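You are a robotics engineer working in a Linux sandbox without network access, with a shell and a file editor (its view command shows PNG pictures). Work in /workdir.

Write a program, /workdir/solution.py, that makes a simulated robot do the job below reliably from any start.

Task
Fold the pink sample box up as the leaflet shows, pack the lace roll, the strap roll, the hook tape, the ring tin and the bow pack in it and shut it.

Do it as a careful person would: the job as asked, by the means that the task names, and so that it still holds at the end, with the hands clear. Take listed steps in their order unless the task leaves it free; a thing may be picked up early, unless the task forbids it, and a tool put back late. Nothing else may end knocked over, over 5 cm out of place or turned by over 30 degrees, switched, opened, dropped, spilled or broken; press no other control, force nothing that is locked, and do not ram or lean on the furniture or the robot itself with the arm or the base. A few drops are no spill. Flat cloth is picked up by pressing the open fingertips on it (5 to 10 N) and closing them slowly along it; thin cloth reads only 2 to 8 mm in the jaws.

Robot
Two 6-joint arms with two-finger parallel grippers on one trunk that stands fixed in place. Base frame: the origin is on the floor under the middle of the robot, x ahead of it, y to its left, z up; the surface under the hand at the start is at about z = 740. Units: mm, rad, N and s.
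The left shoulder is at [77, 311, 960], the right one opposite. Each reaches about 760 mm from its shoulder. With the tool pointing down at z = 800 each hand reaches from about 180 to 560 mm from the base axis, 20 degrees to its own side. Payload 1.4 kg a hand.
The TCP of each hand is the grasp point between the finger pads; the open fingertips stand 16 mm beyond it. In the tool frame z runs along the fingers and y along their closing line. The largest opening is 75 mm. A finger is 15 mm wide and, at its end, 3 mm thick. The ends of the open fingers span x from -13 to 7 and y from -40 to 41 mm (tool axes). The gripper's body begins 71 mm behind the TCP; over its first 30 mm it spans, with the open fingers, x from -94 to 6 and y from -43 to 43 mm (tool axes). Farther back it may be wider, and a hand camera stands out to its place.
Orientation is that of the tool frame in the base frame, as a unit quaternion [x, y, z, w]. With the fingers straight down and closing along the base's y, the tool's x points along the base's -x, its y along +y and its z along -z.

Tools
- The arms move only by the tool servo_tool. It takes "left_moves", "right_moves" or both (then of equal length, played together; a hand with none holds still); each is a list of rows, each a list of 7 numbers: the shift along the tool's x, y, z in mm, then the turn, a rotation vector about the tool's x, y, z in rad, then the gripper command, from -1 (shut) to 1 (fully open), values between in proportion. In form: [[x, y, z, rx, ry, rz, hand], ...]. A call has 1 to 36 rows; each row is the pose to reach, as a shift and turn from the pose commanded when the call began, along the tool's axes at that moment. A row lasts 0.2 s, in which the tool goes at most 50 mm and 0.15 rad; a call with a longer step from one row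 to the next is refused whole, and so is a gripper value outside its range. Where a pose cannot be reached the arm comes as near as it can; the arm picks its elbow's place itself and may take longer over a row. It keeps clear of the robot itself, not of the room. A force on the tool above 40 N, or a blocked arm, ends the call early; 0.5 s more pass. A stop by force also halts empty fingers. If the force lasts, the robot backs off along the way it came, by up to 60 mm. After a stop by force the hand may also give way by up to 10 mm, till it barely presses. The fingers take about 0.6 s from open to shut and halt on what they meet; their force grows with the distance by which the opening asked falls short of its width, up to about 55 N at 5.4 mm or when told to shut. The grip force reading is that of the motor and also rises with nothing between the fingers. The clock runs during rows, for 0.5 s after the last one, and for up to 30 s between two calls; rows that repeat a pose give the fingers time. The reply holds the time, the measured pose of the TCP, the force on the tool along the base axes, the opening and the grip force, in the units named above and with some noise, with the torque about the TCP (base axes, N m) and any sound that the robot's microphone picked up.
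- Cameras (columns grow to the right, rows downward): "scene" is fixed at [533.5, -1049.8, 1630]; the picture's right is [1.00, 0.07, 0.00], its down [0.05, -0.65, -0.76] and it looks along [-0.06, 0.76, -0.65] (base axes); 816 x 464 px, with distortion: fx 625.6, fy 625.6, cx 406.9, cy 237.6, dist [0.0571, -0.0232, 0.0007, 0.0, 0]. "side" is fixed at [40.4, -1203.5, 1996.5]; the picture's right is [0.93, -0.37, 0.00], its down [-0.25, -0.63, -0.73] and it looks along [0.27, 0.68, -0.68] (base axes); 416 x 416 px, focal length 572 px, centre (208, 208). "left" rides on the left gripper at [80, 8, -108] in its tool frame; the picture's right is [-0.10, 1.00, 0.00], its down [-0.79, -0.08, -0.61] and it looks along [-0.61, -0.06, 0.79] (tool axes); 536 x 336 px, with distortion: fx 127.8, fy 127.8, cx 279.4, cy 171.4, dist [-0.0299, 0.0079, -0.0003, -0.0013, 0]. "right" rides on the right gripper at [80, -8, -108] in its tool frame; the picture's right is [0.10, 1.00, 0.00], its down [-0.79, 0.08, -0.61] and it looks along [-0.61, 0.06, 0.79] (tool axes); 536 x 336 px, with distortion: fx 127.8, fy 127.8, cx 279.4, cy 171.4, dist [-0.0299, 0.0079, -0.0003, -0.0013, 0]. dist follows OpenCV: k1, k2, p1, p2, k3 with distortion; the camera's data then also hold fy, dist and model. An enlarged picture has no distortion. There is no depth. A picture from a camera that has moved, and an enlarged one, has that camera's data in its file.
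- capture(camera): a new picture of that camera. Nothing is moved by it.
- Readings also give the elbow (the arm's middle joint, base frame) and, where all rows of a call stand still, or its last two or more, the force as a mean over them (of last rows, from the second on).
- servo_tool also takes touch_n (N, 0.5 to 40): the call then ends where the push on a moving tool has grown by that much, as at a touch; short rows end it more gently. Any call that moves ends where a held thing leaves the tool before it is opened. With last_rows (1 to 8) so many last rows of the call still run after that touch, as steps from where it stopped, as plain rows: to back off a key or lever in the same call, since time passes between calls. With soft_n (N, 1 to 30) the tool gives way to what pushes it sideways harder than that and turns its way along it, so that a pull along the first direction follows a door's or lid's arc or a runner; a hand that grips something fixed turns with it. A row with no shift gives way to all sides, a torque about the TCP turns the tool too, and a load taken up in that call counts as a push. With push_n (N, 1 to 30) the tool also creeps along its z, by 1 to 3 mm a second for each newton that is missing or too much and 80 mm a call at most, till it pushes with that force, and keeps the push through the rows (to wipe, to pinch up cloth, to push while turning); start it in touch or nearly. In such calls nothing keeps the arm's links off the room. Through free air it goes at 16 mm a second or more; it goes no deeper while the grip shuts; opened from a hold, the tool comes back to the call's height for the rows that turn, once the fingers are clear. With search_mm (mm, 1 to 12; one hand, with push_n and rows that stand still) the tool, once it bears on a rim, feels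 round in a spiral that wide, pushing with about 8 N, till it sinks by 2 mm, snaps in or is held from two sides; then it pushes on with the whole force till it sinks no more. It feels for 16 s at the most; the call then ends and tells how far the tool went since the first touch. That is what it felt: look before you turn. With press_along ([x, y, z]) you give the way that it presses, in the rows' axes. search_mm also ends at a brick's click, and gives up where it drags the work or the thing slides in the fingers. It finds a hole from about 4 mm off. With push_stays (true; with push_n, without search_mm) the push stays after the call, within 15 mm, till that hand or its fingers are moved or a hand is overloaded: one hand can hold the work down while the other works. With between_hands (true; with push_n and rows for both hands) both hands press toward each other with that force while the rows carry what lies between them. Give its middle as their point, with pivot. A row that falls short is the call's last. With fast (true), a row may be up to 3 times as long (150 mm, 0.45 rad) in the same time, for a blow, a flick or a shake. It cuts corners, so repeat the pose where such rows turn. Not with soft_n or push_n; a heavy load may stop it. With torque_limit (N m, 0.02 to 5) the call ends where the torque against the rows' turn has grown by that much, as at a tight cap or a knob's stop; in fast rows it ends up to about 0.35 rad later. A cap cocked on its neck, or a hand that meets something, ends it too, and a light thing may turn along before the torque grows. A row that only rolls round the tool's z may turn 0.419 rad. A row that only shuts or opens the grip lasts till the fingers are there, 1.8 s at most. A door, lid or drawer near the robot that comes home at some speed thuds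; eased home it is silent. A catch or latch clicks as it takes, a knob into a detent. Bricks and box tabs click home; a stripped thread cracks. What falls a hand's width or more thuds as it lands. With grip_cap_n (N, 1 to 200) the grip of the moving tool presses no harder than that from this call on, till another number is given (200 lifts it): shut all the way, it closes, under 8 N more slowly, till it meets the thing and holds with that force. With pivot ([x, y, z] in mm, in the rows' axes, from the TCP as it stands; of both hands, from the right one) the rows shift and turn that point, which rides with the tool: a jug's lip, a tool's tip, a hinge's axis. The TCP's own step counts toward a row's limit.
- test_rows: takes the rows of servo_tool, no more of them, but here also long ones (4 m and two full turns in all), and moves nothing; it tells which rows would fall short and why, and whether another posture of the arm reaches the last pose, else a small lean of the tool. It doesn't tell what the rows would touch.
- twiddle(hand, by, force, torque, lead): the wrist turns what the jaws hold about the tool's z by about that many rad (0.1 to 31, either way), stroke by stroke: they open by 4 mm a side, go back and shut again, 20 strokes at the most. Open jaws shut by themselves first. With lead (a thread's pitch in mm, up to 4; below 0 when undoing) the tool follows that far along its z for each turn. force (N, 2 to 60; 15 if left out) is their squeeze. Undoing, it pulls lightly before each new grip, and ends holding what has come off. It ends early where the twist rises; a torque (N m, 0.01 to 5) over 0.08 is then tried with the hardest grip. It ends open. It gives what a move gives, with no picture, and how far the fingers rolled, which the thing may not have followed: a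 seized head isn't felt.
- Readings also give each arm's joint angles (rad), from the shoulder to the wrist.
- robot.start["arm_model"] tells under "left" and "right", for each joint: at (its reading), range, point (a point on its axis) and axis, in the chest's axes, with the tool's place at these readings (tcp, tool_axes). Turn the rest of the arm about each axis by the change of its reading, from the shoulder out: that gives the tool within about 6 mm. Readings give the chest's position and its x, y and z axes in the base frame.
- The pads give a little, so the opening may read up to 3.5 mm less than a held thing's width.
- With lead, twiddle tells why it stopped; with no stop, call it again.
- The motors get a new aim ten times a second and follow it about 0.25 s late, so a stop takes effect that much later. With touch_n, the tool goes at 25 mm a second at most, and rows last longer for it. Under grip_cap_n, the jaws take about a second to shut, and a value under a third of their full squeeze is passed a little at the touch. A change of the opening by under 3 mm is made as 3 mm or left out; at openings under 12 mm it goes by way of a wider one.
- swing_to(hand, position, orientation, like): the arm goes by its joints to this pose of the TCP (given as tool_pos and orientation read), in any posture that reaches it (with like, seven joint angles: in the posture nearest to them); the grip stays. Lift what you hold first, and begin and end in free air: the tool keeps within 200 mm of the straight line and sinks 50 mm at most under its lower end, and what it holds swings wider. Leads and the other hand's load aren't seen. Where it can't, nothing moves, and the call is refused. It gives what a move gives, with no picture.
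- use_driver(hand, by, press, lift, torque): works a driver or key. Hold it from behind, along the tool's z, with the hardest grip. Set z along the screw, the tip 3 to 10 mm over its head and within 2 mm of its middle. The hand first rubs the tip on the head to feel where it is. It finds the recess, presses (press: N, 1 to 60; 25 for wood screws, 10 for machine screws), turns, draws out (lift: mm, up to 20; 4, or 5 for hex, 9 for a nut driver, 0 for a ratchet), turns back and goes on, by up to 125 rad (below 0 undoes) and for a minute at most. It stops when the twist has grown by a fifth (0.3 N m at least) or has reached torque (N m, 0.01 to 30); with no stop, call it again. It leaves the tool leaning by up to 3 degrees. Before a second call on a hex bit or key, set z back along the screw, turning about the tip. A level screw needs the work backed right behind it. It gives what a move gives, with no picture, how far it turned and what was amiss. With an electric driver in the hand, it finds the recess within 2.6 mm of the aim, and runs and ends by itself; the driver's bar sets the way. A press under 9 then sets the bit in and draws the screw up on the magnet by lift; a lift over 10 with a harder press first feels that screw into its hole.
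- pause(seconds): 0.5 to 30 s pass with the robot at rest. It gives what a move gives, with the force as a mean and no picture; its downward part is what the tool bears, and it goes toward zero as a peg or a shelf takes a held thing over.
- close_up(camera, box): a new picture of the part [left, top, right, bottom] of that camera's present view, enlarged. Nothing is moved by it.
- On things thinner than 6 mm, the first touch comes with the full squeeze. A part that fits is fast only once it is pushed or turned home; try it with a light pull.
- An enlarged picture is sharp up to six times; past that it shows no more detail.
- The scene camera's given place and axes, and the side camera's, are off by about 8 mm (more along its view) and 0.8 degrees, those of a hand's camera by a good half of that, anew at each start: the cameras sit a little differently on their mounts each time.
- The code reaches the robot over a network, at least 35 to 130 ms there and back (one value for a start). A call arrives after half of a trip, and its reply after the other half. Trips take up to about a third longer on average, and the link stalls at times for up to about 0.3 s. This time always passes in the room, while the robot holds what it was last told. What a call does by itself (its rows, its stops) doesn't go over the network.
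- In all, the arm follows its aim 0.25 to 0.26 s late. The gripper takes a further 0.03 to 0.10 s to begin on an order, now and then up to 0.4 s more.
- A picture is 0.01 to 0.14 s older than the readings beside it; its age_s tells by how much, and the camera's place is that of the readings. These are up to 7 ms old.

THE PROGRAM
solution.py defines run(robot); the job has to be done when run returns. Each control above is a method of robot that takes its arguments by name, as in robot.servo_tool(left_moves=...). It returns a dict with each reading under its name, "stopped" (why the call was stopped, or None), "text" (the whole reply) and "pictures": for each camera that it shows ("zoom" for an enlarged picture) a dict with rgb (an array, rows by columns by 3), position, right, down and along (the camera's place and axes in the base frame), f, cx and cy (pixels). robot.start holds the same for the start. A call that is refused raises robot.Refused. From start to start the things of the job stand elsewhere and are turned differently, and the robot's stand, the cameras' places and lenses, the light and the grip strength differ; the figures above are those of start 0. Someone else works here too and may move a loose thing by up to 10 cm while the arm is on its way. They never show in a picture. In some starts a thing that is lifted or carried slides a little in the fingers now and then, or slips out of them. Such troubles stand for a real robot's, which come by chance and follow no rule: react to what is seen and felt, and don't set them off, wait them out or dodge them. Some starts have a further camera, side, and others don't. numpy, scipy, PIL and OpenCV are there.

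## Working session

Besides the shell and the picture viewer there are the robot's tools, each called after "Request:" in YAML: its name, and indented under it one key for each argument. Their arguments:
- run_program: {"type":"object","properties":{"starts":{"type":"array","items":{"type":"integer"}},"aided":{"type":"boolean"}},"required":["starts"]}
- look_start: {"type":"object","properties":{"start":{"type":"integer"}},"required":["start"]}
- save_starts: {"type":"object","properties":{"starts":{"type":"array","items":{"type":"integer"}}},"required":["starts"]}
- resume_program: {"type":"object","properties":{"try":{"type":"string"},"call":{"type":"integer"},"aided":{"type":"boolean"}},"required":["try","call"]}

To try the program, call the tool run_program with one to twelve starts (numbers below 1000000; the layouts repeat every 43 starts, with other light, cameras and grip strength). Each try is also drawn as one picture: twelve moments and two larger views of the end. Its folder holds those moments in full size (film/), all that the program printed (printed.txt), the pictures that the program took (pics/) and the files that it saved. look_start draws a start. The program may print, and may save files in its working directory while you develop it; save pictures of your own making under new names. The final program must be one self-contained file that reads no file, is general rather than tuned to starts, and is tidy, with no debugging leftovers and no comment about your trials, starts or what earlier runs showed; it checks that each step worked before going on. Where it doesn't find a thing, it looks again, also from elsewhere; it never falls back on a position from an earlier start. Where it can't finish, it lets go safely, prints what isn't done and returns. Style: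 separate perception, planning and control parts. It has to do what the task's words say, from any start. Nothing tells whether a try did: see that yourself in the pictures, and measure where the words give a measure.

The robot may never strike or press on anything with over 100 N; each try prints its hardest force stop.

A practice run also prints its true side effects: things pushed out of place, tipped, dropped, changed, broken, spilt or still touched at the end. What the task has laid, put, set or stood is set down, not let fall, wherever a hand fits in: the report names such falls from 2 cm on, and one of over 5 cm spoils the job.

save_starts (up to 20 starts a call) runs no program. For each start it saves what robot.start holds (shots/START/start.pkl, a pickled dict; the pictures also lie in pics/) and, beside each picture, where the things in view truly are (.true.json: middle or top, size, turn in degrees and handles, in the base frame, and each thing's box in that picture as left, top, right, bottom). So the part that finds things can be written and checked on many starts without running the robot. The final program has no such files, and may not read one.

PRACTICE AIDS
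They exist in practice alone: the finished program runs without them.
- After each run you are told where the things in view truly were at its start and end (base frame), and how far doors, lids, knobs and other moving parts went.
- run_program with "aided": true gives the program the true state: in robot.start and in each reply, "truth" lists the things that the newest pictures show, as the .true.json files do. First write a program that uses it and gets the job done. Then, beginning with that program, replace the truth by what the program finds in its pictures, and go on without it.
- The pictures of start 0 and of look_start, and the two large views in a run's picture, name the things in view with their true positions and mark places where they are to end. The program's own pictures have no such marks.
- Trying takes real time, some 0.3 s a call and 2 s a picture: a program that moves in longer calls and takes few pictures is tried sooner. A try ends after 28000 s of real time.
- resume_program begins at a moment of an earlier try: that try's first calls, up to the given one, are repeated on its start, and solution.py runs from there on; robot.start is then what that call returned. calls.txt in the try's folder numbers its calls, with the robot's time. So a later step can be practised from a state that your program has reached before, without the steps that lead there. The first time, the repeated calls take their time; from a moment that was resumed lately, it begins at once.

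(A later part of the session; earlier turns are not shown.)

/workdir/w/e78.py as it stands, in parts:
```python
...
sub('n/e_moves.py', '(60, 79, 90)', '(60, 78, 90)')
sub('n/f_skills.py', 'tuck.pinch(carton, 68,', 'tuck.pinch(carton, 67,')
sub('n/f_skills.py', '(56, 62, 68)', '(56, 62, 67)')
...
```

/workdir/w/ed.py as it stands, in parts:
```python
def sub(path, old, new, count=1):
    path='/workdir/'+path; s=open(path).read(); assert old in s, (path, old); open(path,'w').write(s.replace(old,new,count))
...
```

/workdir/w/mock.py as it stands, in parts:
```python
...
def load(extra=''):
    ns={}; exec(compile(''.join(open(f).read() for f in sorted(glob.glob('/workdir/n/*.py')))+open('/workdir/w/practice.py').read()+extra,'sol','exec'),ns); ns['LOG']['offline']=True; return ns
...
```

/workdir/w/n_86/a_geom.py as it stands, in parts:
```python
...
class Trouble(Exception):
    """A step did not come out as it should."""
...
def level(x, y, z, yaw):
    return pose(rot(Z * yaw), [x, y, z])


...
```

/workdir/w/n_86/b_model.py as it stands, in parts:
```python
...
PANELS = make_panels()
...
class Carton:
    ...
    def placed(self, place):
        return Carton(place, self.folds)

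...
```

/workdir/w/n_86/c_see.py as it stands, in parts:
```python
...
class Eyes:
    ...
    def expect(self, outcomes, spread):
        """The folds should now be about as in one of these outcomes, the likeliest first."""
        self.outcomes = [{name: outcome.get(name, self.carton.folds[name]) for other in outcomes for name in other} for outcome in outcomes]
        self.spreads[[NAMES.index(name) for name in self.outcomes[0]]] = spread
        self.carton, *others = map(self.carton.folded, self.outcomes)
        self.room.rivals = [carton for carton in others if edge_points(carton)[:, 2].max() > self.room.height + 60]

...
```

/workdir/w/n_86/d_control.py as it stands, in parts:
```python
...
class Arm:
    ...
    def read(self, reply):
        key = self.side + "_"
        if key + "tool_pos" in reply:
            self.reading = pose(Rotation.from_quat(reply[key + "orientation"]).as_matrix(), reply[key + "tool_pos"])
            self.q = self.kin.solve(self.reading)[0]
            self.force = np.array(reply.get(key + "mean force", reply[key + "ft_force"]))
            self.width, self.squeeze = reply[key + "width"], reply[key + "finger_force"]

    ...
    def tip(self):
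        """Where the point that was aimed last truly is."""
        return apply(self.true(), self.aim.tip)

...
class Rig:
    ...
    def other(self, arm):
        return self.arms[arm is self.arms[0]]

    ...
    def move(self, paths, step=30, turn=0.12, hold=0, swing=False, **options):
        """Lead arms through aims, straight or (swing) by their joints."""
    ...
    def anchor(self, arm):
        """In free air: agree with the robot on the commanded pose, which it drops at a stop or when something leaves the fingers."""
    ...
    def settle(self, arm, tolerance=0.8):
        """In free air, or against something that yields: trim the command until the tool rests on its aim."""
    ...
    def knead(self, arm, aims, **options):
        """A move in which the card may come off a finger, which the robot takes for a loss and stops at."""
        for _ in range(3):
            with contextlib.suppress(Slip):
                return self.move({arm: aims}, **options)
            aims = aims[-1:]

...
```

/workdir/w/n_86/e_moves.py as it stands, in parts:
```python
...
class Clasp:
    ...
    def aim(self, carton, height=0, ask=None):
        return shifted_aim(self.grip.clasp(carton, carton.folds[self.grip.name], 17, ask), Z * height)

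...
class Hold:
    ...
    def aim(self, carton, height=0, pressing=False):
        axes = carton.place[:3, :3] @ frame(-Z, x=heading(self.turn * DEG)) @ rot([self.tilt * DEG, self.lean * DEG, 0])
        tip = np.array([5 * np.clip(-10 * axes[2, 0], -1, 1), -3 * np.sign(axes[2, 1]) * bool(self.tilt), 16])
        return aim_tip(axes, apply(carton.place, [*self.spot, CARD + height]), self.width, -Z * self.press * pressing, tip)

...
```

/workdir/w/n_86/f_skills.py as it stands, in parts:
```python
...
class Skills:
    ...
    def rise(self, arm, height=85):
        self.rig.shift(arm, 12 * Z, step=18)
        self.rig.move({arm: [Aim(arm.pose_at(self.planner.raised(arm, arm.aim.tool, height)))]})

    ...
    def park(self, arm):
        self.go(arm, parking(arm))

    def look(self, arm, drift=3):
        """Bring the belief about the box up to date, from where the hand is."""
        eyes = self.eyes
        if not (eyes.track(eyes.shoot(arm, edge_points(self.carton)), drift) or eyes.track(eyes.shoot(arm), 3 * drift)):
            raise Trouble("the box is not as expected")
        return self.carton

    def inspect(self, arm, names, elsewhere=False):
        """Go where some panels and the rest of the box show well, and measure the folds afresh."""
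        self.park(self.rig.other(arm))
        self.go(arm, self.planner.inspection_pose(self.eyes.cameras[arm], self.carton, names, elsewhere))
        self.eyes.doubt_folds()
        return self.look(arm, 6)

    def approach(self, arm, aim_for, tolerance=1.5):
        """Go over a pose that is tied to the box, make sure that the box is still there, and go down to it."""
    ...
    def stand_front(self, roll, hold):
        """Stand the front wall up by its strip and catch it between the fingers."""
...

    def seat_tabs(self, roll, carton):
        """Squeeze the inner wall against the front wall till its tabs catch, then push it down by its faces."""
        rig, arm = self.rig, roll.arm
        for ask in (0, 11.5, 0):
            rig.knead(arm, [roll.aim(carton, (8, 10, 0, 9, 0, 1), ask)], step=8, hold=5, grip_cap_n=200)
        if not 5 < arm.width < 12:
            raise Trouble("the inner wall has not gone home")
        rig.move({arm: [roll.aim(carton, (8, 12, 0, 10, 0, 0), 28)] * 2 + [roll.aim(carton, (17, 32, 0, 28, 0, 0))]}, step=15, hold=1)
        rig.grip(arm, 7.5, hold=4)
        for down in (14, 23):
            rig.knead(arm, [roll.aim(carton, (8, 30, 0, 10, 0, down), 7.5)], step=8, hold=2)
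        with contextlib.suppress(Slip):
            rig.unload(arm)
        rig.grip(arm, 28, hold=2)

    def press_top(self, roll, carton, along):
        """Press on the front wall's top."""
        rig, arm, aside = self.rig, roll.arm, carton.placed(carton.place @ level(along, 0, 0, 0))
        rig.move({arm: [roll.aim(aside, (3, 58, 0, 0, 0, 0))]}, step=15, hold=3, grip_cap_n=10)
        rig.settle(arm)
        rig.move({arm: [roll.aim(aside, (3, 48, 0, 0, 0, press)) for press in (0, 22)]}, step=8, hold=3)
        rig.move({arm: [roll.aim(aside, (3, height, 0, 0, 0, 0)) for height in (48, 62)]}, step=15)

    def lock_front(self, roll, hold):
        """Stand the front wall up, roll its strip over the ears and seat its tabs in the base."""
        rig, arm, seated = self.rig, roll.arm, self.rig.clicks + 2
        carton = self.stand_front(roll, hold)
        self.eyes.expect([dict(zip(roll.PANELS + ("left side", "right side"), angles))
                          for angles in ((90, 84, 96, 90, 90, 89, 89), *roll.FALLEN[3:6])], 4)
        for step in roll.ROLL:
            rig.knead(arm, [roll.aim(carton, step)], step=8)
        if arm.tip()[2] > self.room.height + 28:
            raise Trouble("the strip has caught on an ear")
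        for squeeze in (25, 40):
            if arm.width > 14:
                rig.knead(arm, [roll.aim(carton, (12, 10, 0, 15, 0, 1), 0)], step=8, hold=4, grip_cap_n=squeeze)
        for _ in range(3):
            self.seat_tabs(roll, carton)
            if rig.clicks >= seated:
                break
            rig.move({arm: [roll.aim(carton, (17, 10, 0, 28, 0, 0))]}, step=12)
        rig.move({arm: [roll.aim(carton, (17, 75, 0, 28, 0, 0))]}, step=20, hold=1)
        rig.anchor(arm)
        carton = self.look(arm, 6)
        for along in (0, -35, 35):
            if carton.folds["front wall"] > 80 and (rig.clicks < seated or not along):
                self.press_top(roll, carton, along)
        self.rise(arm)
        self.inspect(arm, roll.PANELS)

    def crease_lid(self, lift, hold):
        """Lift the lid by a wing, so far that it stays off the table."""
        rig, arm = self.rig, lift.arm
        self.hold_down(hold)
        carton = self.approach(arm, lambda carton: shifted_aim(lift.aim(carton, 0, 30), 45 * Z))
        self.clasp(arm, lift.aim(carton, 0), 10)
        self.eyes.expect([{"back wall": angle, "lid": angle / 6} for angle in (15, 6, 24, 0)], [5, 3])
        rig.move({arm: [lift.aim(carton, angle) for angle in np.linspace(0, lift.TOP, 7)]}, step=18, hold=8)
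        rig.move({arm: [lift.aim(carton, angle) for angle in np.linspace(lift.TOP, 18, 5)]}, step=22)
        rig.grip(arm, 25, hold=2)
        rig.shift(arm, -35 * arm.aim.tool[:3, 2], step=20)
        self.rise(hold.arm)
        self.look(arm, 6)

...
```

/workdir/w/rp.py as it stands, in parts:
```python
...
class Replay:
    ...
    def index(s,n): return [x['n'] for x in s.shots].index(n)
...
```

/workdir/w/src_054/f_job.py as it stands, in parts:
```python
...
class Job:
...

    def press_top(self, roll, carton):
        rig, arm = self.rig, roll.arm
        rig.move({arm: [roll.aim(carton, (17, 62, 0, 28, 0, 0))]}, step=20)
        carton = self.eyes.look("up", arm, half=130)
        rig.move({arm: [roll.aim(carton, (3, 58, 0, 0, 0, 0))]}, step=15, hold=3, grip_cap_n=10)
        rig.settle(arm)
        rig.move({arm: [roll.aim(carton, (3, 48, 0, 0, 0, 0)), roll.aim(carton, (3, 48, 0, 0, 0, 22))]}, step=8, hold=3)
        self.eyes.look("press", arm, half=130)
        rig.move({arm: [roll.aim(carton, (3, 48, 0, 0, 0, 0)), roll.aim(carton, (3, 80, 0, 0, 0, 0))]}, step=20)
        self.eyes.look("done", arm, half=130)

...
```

```bash
cd /workdir && for d in runs/086_start{2,8,9,10,11,12,13,14} runs/082_start{0,1,3,4,5,6,7}; do echo "## $d"; grep -E ">> raise_panel|  stroke" $d/log.txt | sed -E 's/^[0-9]+\/[0-9]+s +//; s/>> raise_panel Straddle\((.) name=(.*) side=(.*) lean=(.*) along=([-0-9.]*)\).*/\n\1 \2 s\3 L\4 A\5:/; s/stroke dip (.) sq ([0-9]+) peak [0-9]+ (None)?/d\1 q\2/; s/true /=/' | tr '\n' ' ' | sed -E 's/ ([lr] (left|right|wall|lid))/\n\1/g; s/  +/ /g' | cut -c1-260; echo; done
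```

```text
## runs/086_start2

l left side s-1 L0 A0: d3 q15 65.2/10 38.6/0 =2 d3 q16 64.7/11 51.5/2 =20 d2 q16 63.0/11 42.8/4 38.4/17 =32 d2 q16reached 59.1/8 24.4/0 24.1/0 =60 
l right side s1 L0 A-56: d3 q16 68.0/16 57.1/3 =20 d2 q16 68.6/17 52.4/6 36.4/17 =36 d2 q16reached 53.5/5 25.8/0 25.5/0 =65 
r wall top s-1 L0 A0: d3 q16 65.0/16 54.0/5 =10 d2 q18 64.7/11 52.9/4 =16 d2 q19 64.1/17 43.7/18 43.7/16 =19 d2 q19 63.8/17 42.8/17 42.6/16 =22 

## runs/086_start8

l left side s-1 L0 A0: d3 q15 64.7/13 40.9/0 =6 d3 q16 65.6/15 45.5/4 =20 d2 q16 63.6/16 40.7/5 38.9/16 =29 d2 q16reached 56.5/6 24.6/0 24.6/0 =60 
l right side s1 L6 A-56: d3 q16 63.8/10 48.8/0 =17 d2 q16 60.3/8 39.6/14 39.6/14 =25 d2 q18skidded 42.9/8 =26 d2 q16skidded 44.7/7 =25 d2 q15skidded 43.8/7 =25 
l right side s1 L0 A-28.0: d2 q14reached 64.7/9 43.3/3 21.8/0 =54 d2 q14reached 43.6/1 23.3/0 23.1/0 =65 
r wall top s-1 L0 A12.5: d3 q14 66.4/13 56.1/5 =9 d3 q15 65.3/13 52.8/5 =15 d2 q16 66.0/15 47.3/5 =21 d2 q18 64.2/14 42.5/15 42.2/14 =22 d2 q19 62.7/15 41.1/16 40.7/16 =26 
l left lid wing s1 L12 A25: d3 q19reached 62.5/14 19.8/0 =0 d3 q19reached 61.6/16 18.7/0 =0 d3 q19reached 55.7/14 19.4/0 =0 

## runs/086_start9

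l right side s-1 L-6 A0: d3 q15 68.2/13 40.0/0 =4 d2 q15 68.3/15 55.3/6 =24 d2 q15reached 64.8/9 22.0/0 21.6/0 =61 
l left side s1 L-12 A-56: d3 q15 61.9/11 35.6/0 =0 d3 q16 64.7/11 38.6/0 =0 d3 q18 61.3/10 30.1/0 =3 
l left side s1 L-12 A-56: d3 q19 60.9/11 40.7/16 =16 d2 q19 61.7/9 39.8/13 =24 d2 q19skidded 55.2/7 =25 d2 q18 60.3/9 36.1/13 35.6/14 =33 d2 q19reached 46.8/5 22.8/0 22.8/0 =61 
l wall top s1 L0 A0: d3 q19 65.7/16 46.1/0 =6 d3 q19 66.6/16 53.5/5 =14 d2 q19 65.7/16 44.4/16 =19 d2 q19 65.7/16 44.9/6 42.1/16 =24 
r right lid wing s1 L0 A0: d3 q19reached 61.3/16 21.1/0 =2 d3 q19 61.2/16 37.2/5 =22 d2 q19 58.0/14 30.9/16 30.8/17 =33 d2 q19reached 50.4/5 20.2/0 19.7/0 =66 
r left lid wing s-1 L0 A0: d3 q19 59.9/17 29.5/0 =2 d3 q19 59.5/16 44.1/6 =24 d2 q19reached 58.1/16 36.3/2 20.4/0 =60 
r lid flap s-1 L6 A-28.0: d3 q19reached 59.4/21 34.4/0 =11 d3 q19reached 55.7/21 34.6/0 =23 d2 q19reached 49.4/11 33.6/0 33.5/0 =34 d2 q19reached 46.1/8 34.4/0 34.4/0 =49 d2 q19reached 44.4/3 26.0/0 25.9/0 =59 

## runs/086_start10

l right side s-1 L0 A-56: d3 q15 61.6/15 51.9/6 =19 d2 q15 63.6/14 48.9/6 39.1/16 =32 d2 q15reached 56.1/6 25.5/0 25.3/0 =62 
l left side s1 L6 A-28.0: d3 q15 65.7/10 28.6/0 =0 d3 q16reached 66.6/11 18.8/0 =0 d2 q16reached 52.2/0 21.0/0 =16 d2 q18 61.6/10 42.6/5 39.3/15 =26 d2 q19 58.0/8 36.4/15 35.6/16 =33 d2 q19reached 56.6/5 25.8/0 22.3/0 =63 
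l wall top s1 L0 A0: d3 q19 64.7/15 49.8/6 =10 d2 q19 66.2/16 52.6/6 =16 d2 q19 66.2/16 49.7/6 43.7/15 =22 
r left lid wing s-1 L6 A0: d3 q19reached 58.7/15 19.5/0 =21 d2 q19 55.6/9 29.4/16 27.9/17 =33 d2 q19reached 54.5/1 22.1/0 21.8/0 =61 
r right lid wing s1 L0 A0: d3 q19 59.5/17 41.3/6 =21 d2 q19 56.6/17 30.2/10 30.2/17 =34 d2 q19reached 51.7/6 19.9/0 19.7/0 =66 
r lid flap s-1 L0 A28.0: d3 q19reached 59.8/21 35.6/7 =22 d2 q19reached 55.2/18 36.1/3 36.1/3 =38 d2 q19reached 48.9/4 27.0/0 26.9/0 =58 

## runs/086_start11

l left side s1 L0 A0: d3 q15 67.7/10 56.1/4 =20 
l left side s1 L0 A-28.0: d2 q15reached 59.8/4 24.1/1 23.5/0 =68 
l right side s1 L6 A56: d3 q15 61.5/14 37.1/0 =15 d2 q16 61.9/10 39.8/12 =22 d2 q16 59.8/11 38.4/14 38.1/13 =32 d2 q18reached 56.1/7 23.8/0 23.5/0 =61 
l wall top s1 L0 A0: d3 q18 65.6/17 52.4/3 =9 d2 q19 64.6/16 46.6/6 =12 d2 q19 65.3/16 50.0/5 =18 d2 q19 65.6/16 48.6/4 43.5/16 =22 
r left lid wing s-1 L12 A0: 
r left lid wing s-1 L12 A-12.5: d2 q19 56.1/11 33.3/4 29.9/17 =30 d2 q19reached 55.8/9 26.9/0 19.7/0 =61 
r right lid wing s-1 L6 A-25: d3 q19 57.8/16 27.9/0 =16 d2 q19 55.4/11 32.3/17 32.0/16 =28 d2 q19 54.1/13 27.9/16 25.2/17 =39 d2 q19reached 47.3/5 19.4/0 19.0/0 =64 
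r lid flap s-1 L0 A56: d3 q19 61.5/21 45.2/8 =20 d2 q19reached 52.4/12 34.3/2 34.3/1 =31 d2 q19reached 47.9/11 33.0/0 33.0/0 =47 d2 q19reached 28.9/4 26.9/0 26.9/0 =60 

## runs/086_start12

l right side s-1 L-6 A0: d3 q15 62.7/10 48.8/6 =18 d2 q15 65.6/12 45.1/6 39.4/12 =30 d2 q15reached 59.8/8 24.4/0 24.2/0 =64 
l left side s1 L0 A0: d3 q15 66.7/13 37.0/0 =0 d3 q16 66.2/14 35.9/0 =0 d3 q18 66.0/14 31.5/0 =0 
l left side s1 L0 A0: d3 q19 68.6/15 53.2/0 =17 d3 q19 64.9/15 41.8/5 =31 d2 q19reached 59.2/6 24.9/0 22.0/1 =66 
l wall top s1 L0 A0: d3 q19 64.9/15 55.4/4 =9 d3 q19 63.8/15 45.3/15 =16 d2 q19 66.2/15 47.1/5 =22 
r left lid wing s-1 L6 A0: d3 q19reached 52.8/10 19.4/0 =0 d3 q19skidded 42.9/10 =1 d4 q18 60.3/15 47.7/5 =25 d2 q18skidded 45.8/8 =25 
r left lid wing s-1 L0 A12.5: d2 q16reached 58.3/14 37.2/2 20.0/0 =58 
r right lid wing s1 L0 A25: d3 q16reached 60.5/14 20.5/0 =4 d3 q18 58.5/14 43.6/6 =22 d2 q18 55.4/8 34.8/6 30.1/15 =34 d2 q18reached 51.3/4 20.2/0 19.8/0 =66 
r lid flap s-1 L0 A0: d3 q18 59.8/19 38.3/6 =18 d2 q18reached 57.4/19 35.9/4 35.6/4 =32 d2 q18reached 35.9/6 33.4/0 33.4/0 =53 d2 q18reached 42.7/2 27.7/0 27.5/0 =59 

## runs/086_start13

r right side s1 L-6 A-56: d3 q15 65.3/16 50.8/7 =20 d2 q15 65.3/12 44.5/7 39.0/16 =33 d2 q16reached 65.5/12 26.1/0 25.9/0 =63 
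r left side s-1 L-12 A56: d3 q16 65.8/14 38.8/0 =19 d2 q16 65.1/10 39.2/8 39.0/16 =32 d2 q16reached 61.0/9 35.4/0 25.5/0 =56 
l wall top s1 L0 A0: d3 q16 65.1/15 56.1/6 =10 d2 q18 65.6/16 53.7/7 =16 d2 q19 64.7/15 52.2/7 43.8/15 =22 
r left lid wing s-1 L6 A0: d3 q19 59.5/14 25.0/0 =0 d3 q19 62.0/17 31.6/0 =0 d3 q19reached 61.6/17 19.9/0 =0 
r left lid wing s-1 L6 A0: d3 q19 60.2/16 30.2/0 =0 d3 q19 57.9/16 27.6/0 =0 d3 q19 60.3/18 26.6/0 =0 
r left lid wing s-1 L12 A0: d3 q19 59.3/15 24.8/0 =0 d3 q19 61.7/15 49.3/7 =24 d2 q19reached 57.6/12 35.8/7 22.1/15 =40 d2 q19reached 36.2/8 19.8/0 19.8/0 =64 
r right lid wing s1 L0 A12.5: d3 q19 62.1/16 38.3/8 =27 d2 q19reached 56.4/16 33.9/0 20.5/0 =62 
r lid flap s-1 L0 A0: d3 q19reached 59.7/23 35.0/0 =10 d3 q19reached 57.3/19 35.4/6 =22 d2 q19reached 54.5/14 34.3/0 34.2/0 =34 d2 q19reached 48.2/10 33.0/0 33.0/0 =50 d2 q19reached 44.7/3 25.6/0 25.4/0 =62 

## runs/086_start14

l left side s-1 L-6 A56: d3 q15 66.3/10 56.6/6 =20 d2 q15 65.9/13 42.1/6 39.0/9 =34 d2 q15reached 63.6/11 26.1/0 25.7/0 =62 
l right side s1 L0 A-56: d3 q15 67.1/11 53.8/7 =21 
l right side s1 L0 A-28.0: d2 q15reached 60.8/8 25.0/2 25.0/1 =67 
r wall top s-1 L0 A0: d3 q15 65.5/10 57.7/8 =10 d3 q16 64.4/14 54.2/7 =16 d2 q18 65.1/14 53.0/7 =21 d2 q19 64.4/15 44.1/7 42.1/15 =25 
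l left lid wing s-1 L0 A-12.5: d3 q19 60.1/18 45.6/4 =23 d2 q19 56.9/14 33.9/6 30.4/18 =35 d2 q19reached 49.5/11 19.1/0 20.7/0 =63 
l right lid wing s1 L6 A-12.5: d3 q19 59.3/19 26.5/0 =8 d3 q19 57.7/13 33.1/8 =19 d2 q19 52.6/11 31.2/18 31.2/18 =28 d2 q19reached 41.3/10 22.6/14 21.8/12 =40 
l right lid wing s1 L6 A-25: d2 q19reached 46.8/3 21.1/1 20.7/0 =65 
l lid flap s1 L0 A0: d3 q19reached 57.3/24 33.9/0 =10 d3 q19reached 55.0/21 35.5/6 =23 d2 q19reached 49.5/15 33.9/0 33.9/0 =36 d2 q19reached 44.9/10 25.0/0 25.0/0 =59 

## runs/082_start0

l right side s-1 L0 A56: d3 q15 67.0/14 39.9/0 =21 d2 q15 67.6/15 45.4/0 37.5/15 =35 d2 q15reached 65.5/10 26.1/0 25.8/0 =64 
l left side s1 L0 A-28.0: d3 q15 66.8/15 57.0/6 =20 d2 q15 65.4/10 47.2/5 38.4/16 =34 d2 q15reached 62.2/10 33.8/0 23.2/0 =62 
l wall top s1 L0 A0: d3 q15 67.5/12 57.3/7 =10 d2 q16 65.0/10 55.4/6 =15 d2 q18 65.1/15 48.8/6 44.1/15 =21 
r left lid wing s-1 L6 A0: d3 q19 60.8/16 48.9/6 =24 d2 q19 56.5/12 37.6/5 30.1/17 =39 d2 q19reached 43.6/5 20.8/1 20.7/1 =68 
r right lid wing s1 L0 A0: d3 q19 60.4/16 50.5/8 =26 d2 q19reached 57.4/16 29.2/0 20.2/1 =66 
r lid flap s-1 L-6 A0: d3 q19 59.2/22 41.2/10 =20 d2 q19reached 58.2/21 37.0/8 36.8/7 =36 d2 q19reached 31.0/5 25.9/0 25.8/0 =60 

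## runs/082_start1

l right side s1 L0 A28.0: d3 q15 66.0/10 28.2/0 =14 d2 q15 63.9/16 42.3/4 =18 d2 q16 65.7/16 39.3/16 39.3/15 =28 d2 q16 63.3/11 34.5/14 34.5/13 =38 
r left side s-1 L0 A0: d3 q18 64.2/16 47.1/7 =20 d2 q18 65.7/16 47.7/6 36.0/16 =36 d2 q18reached 44.1/4 24.3/0 24.3/0 =64 
l wall top s1 L0 A0: d3 q18reached 66.0/15 33.6/0 =9 d2 q19 65.7/16 48.3/5 =17 d2 q19 65.1/16 50.4/4 43.8/16 =22 
r left lid wing s-1 L6 A-25: d3 q19reached 59.4/19 24.0/0 =6 d2 q19 58.2/21 40.5/8 33.0/21 =24 d2 q19 54.3/13 28.5/9 25.8/18 =38 d2 q19reached 47.4/4 17.7/1 17.4/0 =72 
r right lid wing s1 L0 A12.5: d3 q19reached 61.8/18 19.5/0 =13 d3 q19 58.5/19 32.7/21 =20 d2 q19 57.0/18 31.8/19 31.5/18 =29 d2 q19reached 54.9/12 23.1/16 22.8/15 =42 
r right lid wing s-1 L0 A-25: d2 q19reached 42.6/3 20.1/0 19.8/0 =65 
r lid flap s-1 L0 A56: d3 q19reached 59.1/21 36.6/4 =18 d2 q19 57.0/21 32.1/21 32.1/20 =28 d2 q19reached 54.3/20 28.5/8 28.2/8 =37 
r lid flap s-1 L0 A56: d2 q19reached 49.5/6 34.5/0 34.5/0 =53 d2 q19reached 38.4/2 27.6/0 27.6/0 =60 

## runs/082_start3

l right side s-1 L-12 A56: d3 q15 65.5/9 37.7/0 =19 d2 q15 65.0/13 43.9/7 39.0/10 =31 d2 q15reached 65.8/10 25.0/0 24.7/0 =61 
l left side s1 L0 A-28.0: d3 q15 66.0/15 56.2/6 =19 d2 q15 60.6/11 42.1/6 39.0/12 =30 d2 q15reached 62.9/10 24.7/0 21.1/0 =61 
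l wall top s1 L0 A0: d3 q15 68.4/9 58.0/7 =11 d2 q16 64.5/16 52.0/6 =16 d2 q18 64.2/16 47.8/6 43.7/17 =21 d2 q19 61.1/12 42.1/17 42.1/16 =23 
r right lid wing s1 L0 A0: d3 q19 58.0/8 40.8/6 =20 d2 q19 58.0/17 35.6/7 31.5/17 =32 d2 q19reached 54.9/13 21.6/0 21.3/0 =58 
r left lid wing s-1 L0 A0: d3 q19 60.6/18 44.2/7 =24 d2 q19reached 55.6/12 27.8/9 22.9/17 =40 d2 q19reached 46.5/4 17.7/3 17.4/1 =69 
r lid flap s-1 L12 A-28.0: d3 q19reached 58.8/18 32.5/0 =11 d2 q19reached 58.0/15 28.1/7 =19 
r lid flap s-1 L12 A-28.0: d2 q19reached 53.8/16 32.8/0 32.8/0 =24 d2 q19reached 51.2/14 33.8/0 33.5/0 =30 
r lid flap s-1 L12 A-28.0: d2 q19reached 50.7/13 33.8/0 33.8/0 =31 d2 q19reached 51.7/11 33.8/0 33.5/0 =34 d2 q19reached 47.1/9 33.8/0 33.8/0 =45 d2 q19reached 47.8/1 25.5/0 25.5/0 =58 

## runs/082_start4

l right side s-1 L0 A0: d3 q15reached 66.0/14 20.4/0 =12 d2 q15 66.3/15 45.2/6 40.8/16 =23 d2 q16 63.2/10 37.7/16 37.7/15 =32 d2 q18reached 59.2/5 19.4/0 19.0/0 =66 
l left side s1 L0 A0: d3 q18 68.3/16 56.4/6 =20 d2 q18 62.9/16 47.6/6 36.7/16 =33 d2 q18reached 57.1/5 26.2/0 25.8/0 =62 
l wall top s1 L0 A0: d3 q18 67.0/16 53.7/6 =10 d2 q18 67.0/15 54.4/6 =16 d2 q19 66.6/15 51.7/7 43.9/16 =21 
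r left lid wing s-1 L6 A0: d3 q19reached 60.5/12 19.4/0 =0 d3 q19 61.2/16 38.8/0 =14 d3 q19 57.1/11 34.0/6 =28 d2 q19reached 57.5/9 31.6/1 20.1/0 =59 
r right lid wing s1 L0 A12.5: d3 q19 35.0/0 =0 d3 q19 36.0/0 =0 d3 q19 69.4/17 28.6/0 =0 
r right lid wing s1 L0 A12.5: d3 q19 67.3/16 30.6/0 =0 d3 q19 65.6/16 28.9/0 =0 d3 q19reached 63.9/16 19.4/0 =0 
r right lid wing s1 L0 A25: d3 q19 66.0/16 29.2/0 =0 d3 q19 61.9/16 46.9/6 =23 d2 q19 56.4/16 36.7/7 =39 d2 q19reached 54.1/0 21.8/0 21.4/0 =63 
r lid flap s-1 L-6 A0: d3 q19reached 58.5/22 35.7/7 =16 d2 q19 56.1/18 32.6/21 32.3/20 =27 d2 q19reached 36.7/14 28.9/20 28.9/19 =37 d2 q19reached 45.6/4 25.2/0 25.2/0 =61 

## runs/082_start5

l right side s-1 L0 A56: d3 q15 65.9/15 40.3/0 =14 d2 q16 65.6/16 41.3/16 =22 d2 q18 62.4/11 38.7/14 =26 d2 q18 63.4/11 36.8/15 36.8/15 =33 
r right side s1 L-6 A0: d2 q19reached 47.7/6 23.0/0 23.0/0 =64 
r left side s-1 L-12 A56: 
r left side s-1 L0 A56: d2 q19 66.9/16 49.3/5 40.0/17 =29 d2 q19reached 57.0/9 27.8/0 24.3/0 =52 d2 q19reached 44.5/2 22.4/1 22.4/1 =69 
l wall top s1 L0 A-12.5: d3 q19 66.2/16 49.9/0 =8 d3 q19 65.9/16 53.8/6 =14 d2 q19 63.7/17 44.2/17 =17 d2 q19 63.7/16 48.3/5 43.2/15 =21 
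r left lid wing s-1 L6 A0: d3 q19 60.2/14 45.8/3 =22 d2 q19 57.6/11 34.2/5 29.4/17 =35 d2 q19reached 52.2/6 20.5/1 20.2/1 =67 
r right lid wing s1 L0 A0: d3 q19 58.6/17 44.8/7 =24 d2 q19 55.7/11 31.4/6 28.5/17 =37 d2 q19reached 48.6/5 20.2/0 19.8/0 =64 
r lid flap s-1 L-6 A0: d3 q19reached 59.8/22 35.8/8 =17 d2 q19 56.6/22 32.3/22 32.3/21 =27 d2 q19reached 51.8/14 29.4/14 29.4/14 =36 d2 q19reached 45.8/5 27.2/0 27.2/0 =58 

## runs/082_start6

l right side s1 L0 A28.0: d3 q15 65.3/11 36.7/0 =13 d2 q15 65.0/10 45.4/4 =25 d2 q15 63.7/12 37.4/6 37.3/16 =33 d2 q16reached 63.2/10 25.4/0 21.4/0 =59 
r left side s-1 L-6 A56: d3 q16 66.8/15 53.8/0 =19 d2 q16 65.2/10 39.4/14 39.2/16 =31 d2 q16 54.2/10 31.9/11 31.5/10 =38 d2 q16reached 52.4/6 25.9/0 25.9/0 =62 
l wall top s1 L0 A0: d3 q16 66.4/16 51.1/0 =9 d2 q18 65.5/17 52.9/3 =16 d2 q19 66.2/16 50.2/6 43.9/16 =21 
r left lid wing s-1 L12 A0: d3 q19 60.8/15 47.3/7 =23 d2 q19 55.4/11 36.4/5 29.3/16 =35 d2 q19reached 54.4/5 23.6/0 20.0/0 =63 
r right lid wing s1 L0 A0: d3 q19 62.3/17 44.8/5 =23 d2 q19 58.1/15 32.6/6 30.4/17 =33 d2 q19 55.4/7 23.2/11 20.2/3 =48 d2 q19reached 54.4/0 20.2/0 19.8/0 =66 
r lid flap s-1 L0 A56: d3 q19reached 61.2/20 36.4/6 =18 d2 q19 57.1/21 32.2/20 32.2/23 =27 d2 q19reached 52.7/18 29.5/14 29.5/14 =35 d2 q19reached 51.1/13 21.2/0 21.1/0 =59 

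## runs/082_start7

l right side s-1 L-6 A28.0: d3 q15 66.0/11 49.2/0 =19 d2 q15 65.0/13 39.3/16 39.3/16 =29 d2 q15reached 65.3/11 22.8/0 22.4/0 =62 
l left side s1 L0 A0: d3 q15 65.0/17 52.5/0 =19 d2 q15 65.0/16 49.2/5 38.9/17 =32 d2 q15reached 61.1/9 25.4/0 21.4/0 =62 
l wall top s1 L0 A0: d3 q15 66.7/17 58.4/8 =10 d2 q15 65.7/15 54.5/5 =16 d2 q16 66.7/16 53.5/6 43.6/17 =22 
r left lid wing s-1 L6 A0: d3 q18 60.4/13 47.2/6 =23 d2 q18 59.7/12 33.7/6 29.4/15 =37 d2 q18reached 51.8/3 22.1/0 21.8/0 =68 
r right lid wing s1 L0 A-25: d3 q18 58.4/17 37.0/0 =19 d2 q18 56.8/15 31.7/16 31.4/17 =30 d2 q18 55.1/6 26.7/16 25.1/16 =40 d2 q18reached 48.8/5 19.5/0 19.1/0 =67 
r lid flap s-1 L0 A56: d3 q18reached 60.1/22 36.6/6 =21 d2 q18 54.1/14 31.4/22 31.0/20 =30 d2 q19reached 52.1/14 27.4/5 27.4/4 =38 d2 q19reached 41.6/5 20.1/0 19.8/0 =64 
```

```bash
cd /workdir && sed -n 1,150p n/e_plan.py
```

```text
# ---------------------------------------------------------------------------
# Planning: the choice among hand poses, and ways between them
# ---------------------------------------------------------------------------

MAX_LEAD = 135          # how far a command may lie beyond the tool before the arm counts as blocked
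UNFIT = 10              # a cost from which on a move is not made


def trunk_gap(balls):
    """Distance of a hand from the trunk and the plate that carries the shoulders."""
    hand = balls[..., :len(GUARD_BALLS) + 2, :]
    return np.min(length(np.maximum(np.abs(hand[..., :3] - [30, 0, 620]) - [120, 420, 305], 0)) - hand[..., 3], -1)


def mutual_gap(first, second):
    """The least distance from each set of balls in `first` (..., ball, 4) to the set `second`."""
    a, b = first[..., :3], second[:, :3]
    squares = np.sum(a * a, -1)[..., None] + np.sum(b * b, -1) - 2 * a @ b.T
    return np.min(np.min(np.sqrt(np.maximum(squares, 0)) - second[:, 3], -1) - first[..., 3], -1)


def shortfall(value, enough, least):
    """0 from `enough` up, 1 at `least`, and steeply more below that."""
    lack = np.maximum(0.0, (enough - value) / (enough - least))
    return lack ** 2 + 10 * lack * (lack > 1)


def arms_flaw(first, second):
    return 2 * shortfall(mutual_gap(first, second), 50, 12)


class Stage:
    """An aim, the box as it is at that moment, and the panels that the fingers may touch."""

    def __init__(self, aim, carton, touching=(), width=None, margin=0):
        self.aim, self.carton, self.touching, self.margin = aim, carton, touching, margin
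        self.width = aim.width if width is None else width


class Sketch:
    """Stages as arrays, with how near each brings the hand to the card."""

    def __init__(self, stages):
        self.tools, self.tips, self.forces = (np.array([getattr(s.aim, key) for s in stages]) for key in ("tool", "tip", "force"))
        self.frames = np.array([stage.carton.frames for stage in stages])
        self.hands = hand_balls([stage.width for stage in stages])
        balls = np.concatenate([carry(self.tools[:, None], self.hands[..., :3]), self.hands[..., 3:]], -1)
        gaps = card_gaps(self.frames, balls) - np.array([stage.margin for stage in stages])[:, None, None]
        fingers = len(FINGER_BALLS)
        touched = np.array([[name in stage.touching for name in NAMES] for stage in stages])
        self.card = np.maximum(shortfall(gaps[..., fingers:].min((1, 2)), 20, 2),
                               shortfall((gaps[..., :fingers].min(2) + 1000 * touched).min(1), 8, 1))


class Need:
    """The variants of a move for one hand, and perhaps of a helping move for the other, in one state of the box."""

    def __init__(self, carton, moves, helpers=()):
        self.place = carton.place
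        self.moves, self.helpers = (self.sketched(group, carton) for group in (moves, helpers))

    @staticmethod
    def sketched(moves, carton):
        groups = {arm: list(group) for arm, group in itertools.groupby(moves, lambda move: move.arm)}
        return {arm: (group, Sketch([stage for move in group for stage in move.stages(carton)])) for arm, group in groups.items()}


def parking(arm):
    return pose(frame([0.25, 0, -1], x=-X), [250, 420 * arm.sign, 970])


def lookouts(arm):
    """Poses from which the hand's camera overlooks the table."""
    return [pose(frame([lean, 0, -1], x=-X), [x, y * arm.sign, z])
            for x, y, z, lean in ((300, 230, 1030, 0.1), (390, 270, 1020, 0.6), (390, 150, 990, 0.3), (370, 420, 1000, 0.4))]


class Planner:
    FLAWS = "reach", "lead", "card", "table", "support", "furniture", "things", "trunk", "arms"

    def __init__(self, room, arms):
        self.room, self.arms = room, arms
        self.random, self.whim = np.random.default_rng(0), 0        # with some whim, a move that has failed is not chosen for ever

    def other(self, arm):
        return self.arms[arm is self.arms[0]]

    @staticmethod
    def envelope(arm):
        """The arm's guard envelope where it is, and where it is commanded to be."""
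        return arm.kin.balls(np.array([arm.q, arm.wanted]), GUARD_BALLS).reshape(-1, 4)

    def flaws(self, arm, sketch, other=None, spare=(), motion=np.eye(4)):
        """For each stage (moved along with the box) a row of its FLAWS, and the arm's guard envelope there."""
        room, fingers, links = self.room, len(FINGER_BALLS), len(LINK_BALLS)
        tools, forces = motion @ sketch.tools, sketch.forces @ motion[:3, :3].T
        rest, margin = arm.joints(tools)
        flaws, guards = np.zeros((len(tools), len(self.FLAWS))), np.zeros((len(tools), 2 * (len(GUARD_BALLS) + links), 4))
        flaws[:, 0] = shortfall(margin, 0.3, 0.02)
        some = margin > -0.02
        if some.any():
            tools, forces, tips, rest = tools[some], forces[some], sketch.tips[some], rest[some]
            ordered = arm.pushing(rest, tips, forces)[0]
            lead = length(arm.kin.forward(ordered)[:, :3, 3] - arm.kin.forward(rest)[:, :3, 3])
            balls = arm.kin.balls(arm.kin.solve(tools)[0], sketch.hands[some])
            envelopes = [arm.kin.balls(q, GUARD_BALLS) for q in (rest, ordered)]
            guards[some] = np.concatenate(envelopes, 1)
            flaws[some, 1:] = np.stack([
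                1.5 * shortfall(-lead, -70, -MAX_LEAD) + shortfall(arm.kin.margin(ordered), 0.1, 0.01) * (lead > 1),
                sketch.card[some] + shortfall(card_gaps(motion @ sketch.frames[some], balls[:, -links:]).min((1, 2)), 20, 2),
                shortfall(np.min(balls[:, fingers:, 2] - balls[:, fingers:, 3], 1) - room.height, 25, 6),
                shortfall(carry(tools, tips)[:, 0] - room.near_edge, 25, 8) * (forces[:, 2] < -8),
                shortfall(np.minimum(room.leaflet_gaps(balls), room.shelf_gaps(balls)).min(1), 30, 8),
                shortfall(room.thing_gaps(balls, spare).min(1), 12, 2),
                shortfall(np.minimum(*map(trunk_gap, envelopes)), 45, 15),
                0 * lead if other is None else arms_flaw(guards[some], other)], 1)
        return flaws, guards

    def rate(self, arm, moves, sketch, *more):
        """(cost, move, guard envelope, flaws) for the variants of a move, cheapest first."""
        flaws, guards = self.flaws(arm, sketch, *more)
        worst = flaws.reshape(len(moves), -1, len(self.FLAWS)).max(1)
        costs = worst.sum(1) + [move.dislike for move in moves] + self.whim * self.random.uniform(-0.5, 0.5, len(moves))
        return sorted(zip(costs, moves, guards.reshape(len(moves), -1, 4), worst), key=lambda entry: entry[0])

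    def alone(self, need, spare=(), motion=np.eye(4)):
        """The variants of a move for one hand, rated with the other one parked."""
        rated = []
        for arm, group in need.moves.items():
            idle = self.other(arm)
            rated += self.rate(arm, *group, idle.kin.balls(idle.joints(parking(idle))[0], GUARD_BALLS), spare, motion)
        return sorted(rated, key=lambda entry: entry[0])

    def meet(self, need, spare=(), place=None):
        """The least cost at which a need is met (with the box at another place), and the move and helper for it."""
        motion = np.eye(4) if place is None else place @ inverse(need.place)
        if not need.helpers:
            return *self.alone(need, spare, motion)[0][:2], None
        best = UNFIT, None, None
        for arm, group in need.moves.items():
            moves = [entry for entry in self.rate(arm, *group, None, spare, motion) if entry[0] < best[0]]
            if moves:
                helpers = self.rate(self.other(arm), *need.helpers[self.other(arm)], None, spare, motion)[:200]
                costs, guards = (np.array([entry[k] for entry in helpers]) for k in (0, 2))
                for cost, move, swept, _ in moves:
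                    count = np.searchsorted(costs, best[0] - cost)
                    totals = cost + costs[:count] + arms_flaw(guards[:count], swept)
                    if count and totals.min() < best[0]:
```

```bash
cd /workdir && python3 - <<'E'
import pickle,glob
for d in ['runs/086_start%d'%s for s in (2,8,9,10,11,12,13,14)]+['runs/082_start%d'%s for s in (0,1,3,4,5,6,7)]:
    L=pickle.load(open(d+'/log.pkl','rb')); out=[]; prev=None
    for s in L['shots']:
        if s['doing']=='bending up the wall top' or (prev and prev['doing']=='bending up the wall top' and s['doing'].startswith('lock')):
            T=s['truth']; out.append('%s/%s'%tuple(('%.0f'%T[k]['now'])+('' if k in s['fresh'] else '?') for k in ('left front ear','right front ear')))
        prev=s
    print(d[5:],' '.join(out))
E
```

```text
086_start2 81/81 81/77 81/77 81/70 81/70 81/70 81/70
086_start8 81/81 81/81 81/81 80/81 80/80 80/80 80/80 80/80
086_start9 81/81 80/81 75/81 70/80 70/80 70/80 70/80
086_start10 81/81 72/80 72/80 71/80 71/80 71/80
086_start11 80/82 74/81 70/81 70/81 70/81 70/81 70/81
086_start12 81/81 78/81 70/81 70/81 70/81 70/81
086_start13 82/81 78/81 75/81 71/81 71/81 71/81
086_start14 81/76 81/76 81/76 81/76 80/72 80/72 80/72
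082_start0 78/81 78/81 77/81 71/81 71/81 71/81
082_start1 81/81 81/81 72/81 71/80 71/80 71?/80?
082_start3 81/81 81/81 76/81 69/80 69/80 69/80 69/80
082_start4 81/81 74/81 74/81 69/81 69/81 69/81
082_start5 81/80 81/79 81/79 81/79 81/79 81/79 81/79
082_start6 81/81 80/81 75/81 71/80 71/80 71/80
082_start7 81/81 81/81 78/81 70/80 70/80 70/80
```

```bash
cd /workdir && cat w/ed.py && grep -n "clicks" n/*.py && python3 - <<'E'
import sys; sys.path.insert(0,'w')
from ed import *
s=open('n/f_skills.py').read()
a=s.index('    def seat_tabs(self, roll, carton):'); b=s.index('    def press_top(self')
s=s[:a]+'''    def roll_front(self, roll, hold):
        """Stand the front wall up and roll its strip over the ears, till the fingers have the double wall between them."""
        rig, arm = self.rig, roll.arm
        carton = self.stand_front(roll, hold)
        self.eyes.expect([dict(zip(roll.PANELS + ("left side", "right side"), angles))
                          for angles in ((90, 84, 96, 90, 90, 89, 89), *roll.FALLEN[3:6])], 4)
        for step in roll.ROLL:
            rig.knead(arm, [roll.aim(carton, step)], step=8)
        if arm.tip()[2] > self.room.height + 28:
            raise Trouble("the strip has caught on an ear")
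        for squeeze in (25, 40):
            if arm.width > 14:
                rig.knead(arm, [roll.aim(carton, (12, 10, 0, 15, 0, 1), 0)], step=8, hold=4, grip_cap_n=squeeze)
        return carton

    def straddle_front(self, roll):
        """Go down over a front wall that stands by itself."""
        self.park(self.rig.other(roll.arm))
        carton = self.approach(roll.arm, lambda carton: roll.aim(carton, (19, 60, 0, 30, 0, 0)), 1)
        self.rig.move({roll.arm: [roll.aim(carton, (19, 12, 0, 30, 0, 0))]}, step=12, hold=1)
        return carton

    def seat_tabs(self, roll, carton, squeeze):
        """Pinch the double wall, which brings the tabs over their slots, and stroke it downward."""
        rig, arm = self.rig, roll.arm
        if arm.width > 10.5:
            rig.knead(arm, [roll.aim(carton, (8, 10, 0, 9, 0, 1), 0)], step=8, hold=6, grip_cap_n=45)
        if not 5 < arm.width < 12:
            raise Trouble("the inner wall has not gone home")
        rig.knead(arm, [roll.aim(carton, (10, height, 0, 14, 0, 0)) for height in (10, 10, 21)], step=8, hold=1)
        rig.knead(arm, [roll.aim(carton, (8, 21, 0, 10, 0, 0), 0)], step=8, hold=5, grip_cap_n=squeeze)
        rig.knead(arm, [roll.aim(carton, (8, height, 0, 10, 0, down), 0) for height, down in ((19, 7), (6, 14))], step=5, hold=4)

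'''+s[b:]
a=s.index('    def lock_front(self, roll, hold):'); b=s.index('    def crease_lid(self')
s=s[:a]+'''    def lock_front(self, roll, hold):
        """Make the double front wall and seat its tabs in the base; they click as they go home."""
        rig, arm, seated = self.rig, roll.arm, self.rig.clicks + 1
        stands = sum(self.carton.folds[name] for name in roll.PANELS[:3]) > 255
        carton = self.straddle_front(roll) if stands else self.roll_front(roll, hold)
        for squeeze in (15, 12, 18, 10, 16, 20, 13, 17, 11, 19):
            if rig.clicks < seated:
                self.seat_tabs(roll, carton, squeeze)
        rig.knead(arm, [roll.aim(carton, (17, height, 0, 28, 0, 0)) for height in (12, 12)], step=15, hold=1)
        rig.move({arm: [roll.aim(carton, (17, 75, 0, 28, 0, 0))]}, step=20, hold=1)
        rig.anchor(arm)
        carton = self.look(arm, 6)
        if carton.folds["front wall"] > 80:
            self.press_top(roll, carton)
        self.rise(arm)
        self.inspect(arm, roll.PANELS)

'''+s[b:]
open('n/f_skills.py','w').write(s)
sub('n/f_skills.py','''    def press_top(self, roll, carton, along):
        """Press on the front wall's top."""
        rig, arm, aside = self.rig, roll.arm, carton.placed(carton.place @ level(along, 0, 0, 0))
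        rig.move({arm: [roll.aim(aside, (3, 58, 0, 0, 0, 0))]}, step=15, hold=3, grip_cap_n=10)
        rig.settle(arm)
        rig.move({arm: [roll.aim(aside, (3, 48, 0, 0, 0, press)) for press in (0, 22)]}, step=8, hold=3)
        rig.move({arm: [roll.aim(aside, (3, height, 0, 0, 0, 0)) for height in (48, 62)]}, step=15)
''','''    def press_top(self, roll, carton):
        """Press on the front wall's top."""
        rig, arm = self.rig, roll.arm
        rig.move({arm: [roll.aim(carton, (3, 58, 0, 0, 0, 0))]}, step=15, hold=3, grip_cap_n=10)
        rig.settle(arm)
        rig.move({arm: [roll.aim(carton, (3, 48, 0, 0, 0, press)) for press in (0, 22)]}, step=8, hold=3)
        rig.move({arm: [roll.aim(carton, (3, height, 0, 0, 0, 0)) for height in (48, 62)]}, step=15)
''')
E
grep -n -B12 -A12 "rig.clicks" n/c_see.py
```

```text
def sub(path, old, new, count=1):
    path='/workdir/'+path; s=open(path).read(); assert old in s, (path, old); open(path,'w').write(s.replace(old,new,count))
def cut(path, a, b, new):
    path='/workdir/'+path; s=open(path).read(); i=s.index(a); j=s.index(b,i) if b else len(s); open(path,'w').write(s[:i]+new+s[j:])
n/c_see.py:605:        if self.rig.clicks >= 2 and carton.folds["front wall"] > 80:
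n/d_control.py:107:        self.clicks, self.restless = 0, False
n/d_control.py:117:        self.clicks += sum(line.count("click") for line in reply["text"].splitlines() if line.startswith("heard"))
n/f_skills.py:291:        rig, arm, seated = self.rig, roll.arm, self.rig.clicks + 2
n/f_skills.py:304:            if rig.clicks >= seated:
n/f_skills.py:311:            if carton.folds["front wall"] > 80 and (rig.clicks < seated or not along):
593-        self.outcomes = [{name: outcome.get(name, self.carton.folds[name]) for other in outcomes for name in other} for outcome in outcomes]
594-        self.spreads[[NAMES.index(name) for name in self.outcomes[0]]] = spread
595-        self.carton, *others = map(self.carton.folded, self.outcomes)
596-        self.room.rivals = [carton for carton in others if edge_points(carton)[:, 2].max() > self.room.height + 60]
597-
598-    def doubt_folds(self):
599-        """Leave every crease that has been bent, or that hangs on one, open to a fresh measurement."""
600-        bent = np.abs(list(self.carton.folds.values())) > 4
601-        self.spreads = np.maximum(self.spreads, 4 * TURNED_BY[:, bent].any(1))
602-
603-    def believe(self, carton):
604-        """What is packed goes along with the box. A front wall that stands after both tabs have clicked has its strip inside."""
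605:        if self.rig.clicks >= 2 and carton.folds["front wall"] > 80:
606-            carton = carton.folded({"wall top": 84, "inner wall": 96})
607-        for thing in self.room.things:
608-            if thing.packed:
609-                thing.place = carton.place @ inverse(self.carton.place) @ thing.place
610-        self.carton = carton
611-
612-    def track(self, view, drift):
613-        """Fit the carton to a view; it may have shifted by about `drift`. False if it is not found there."""
614-        view, place = view.without(self.room.things), self.carton.place
615-        place = level(*place[:2, 3], self.room.height, yaw_of(place))
616-
617-        def best_fit(place, drift):
```

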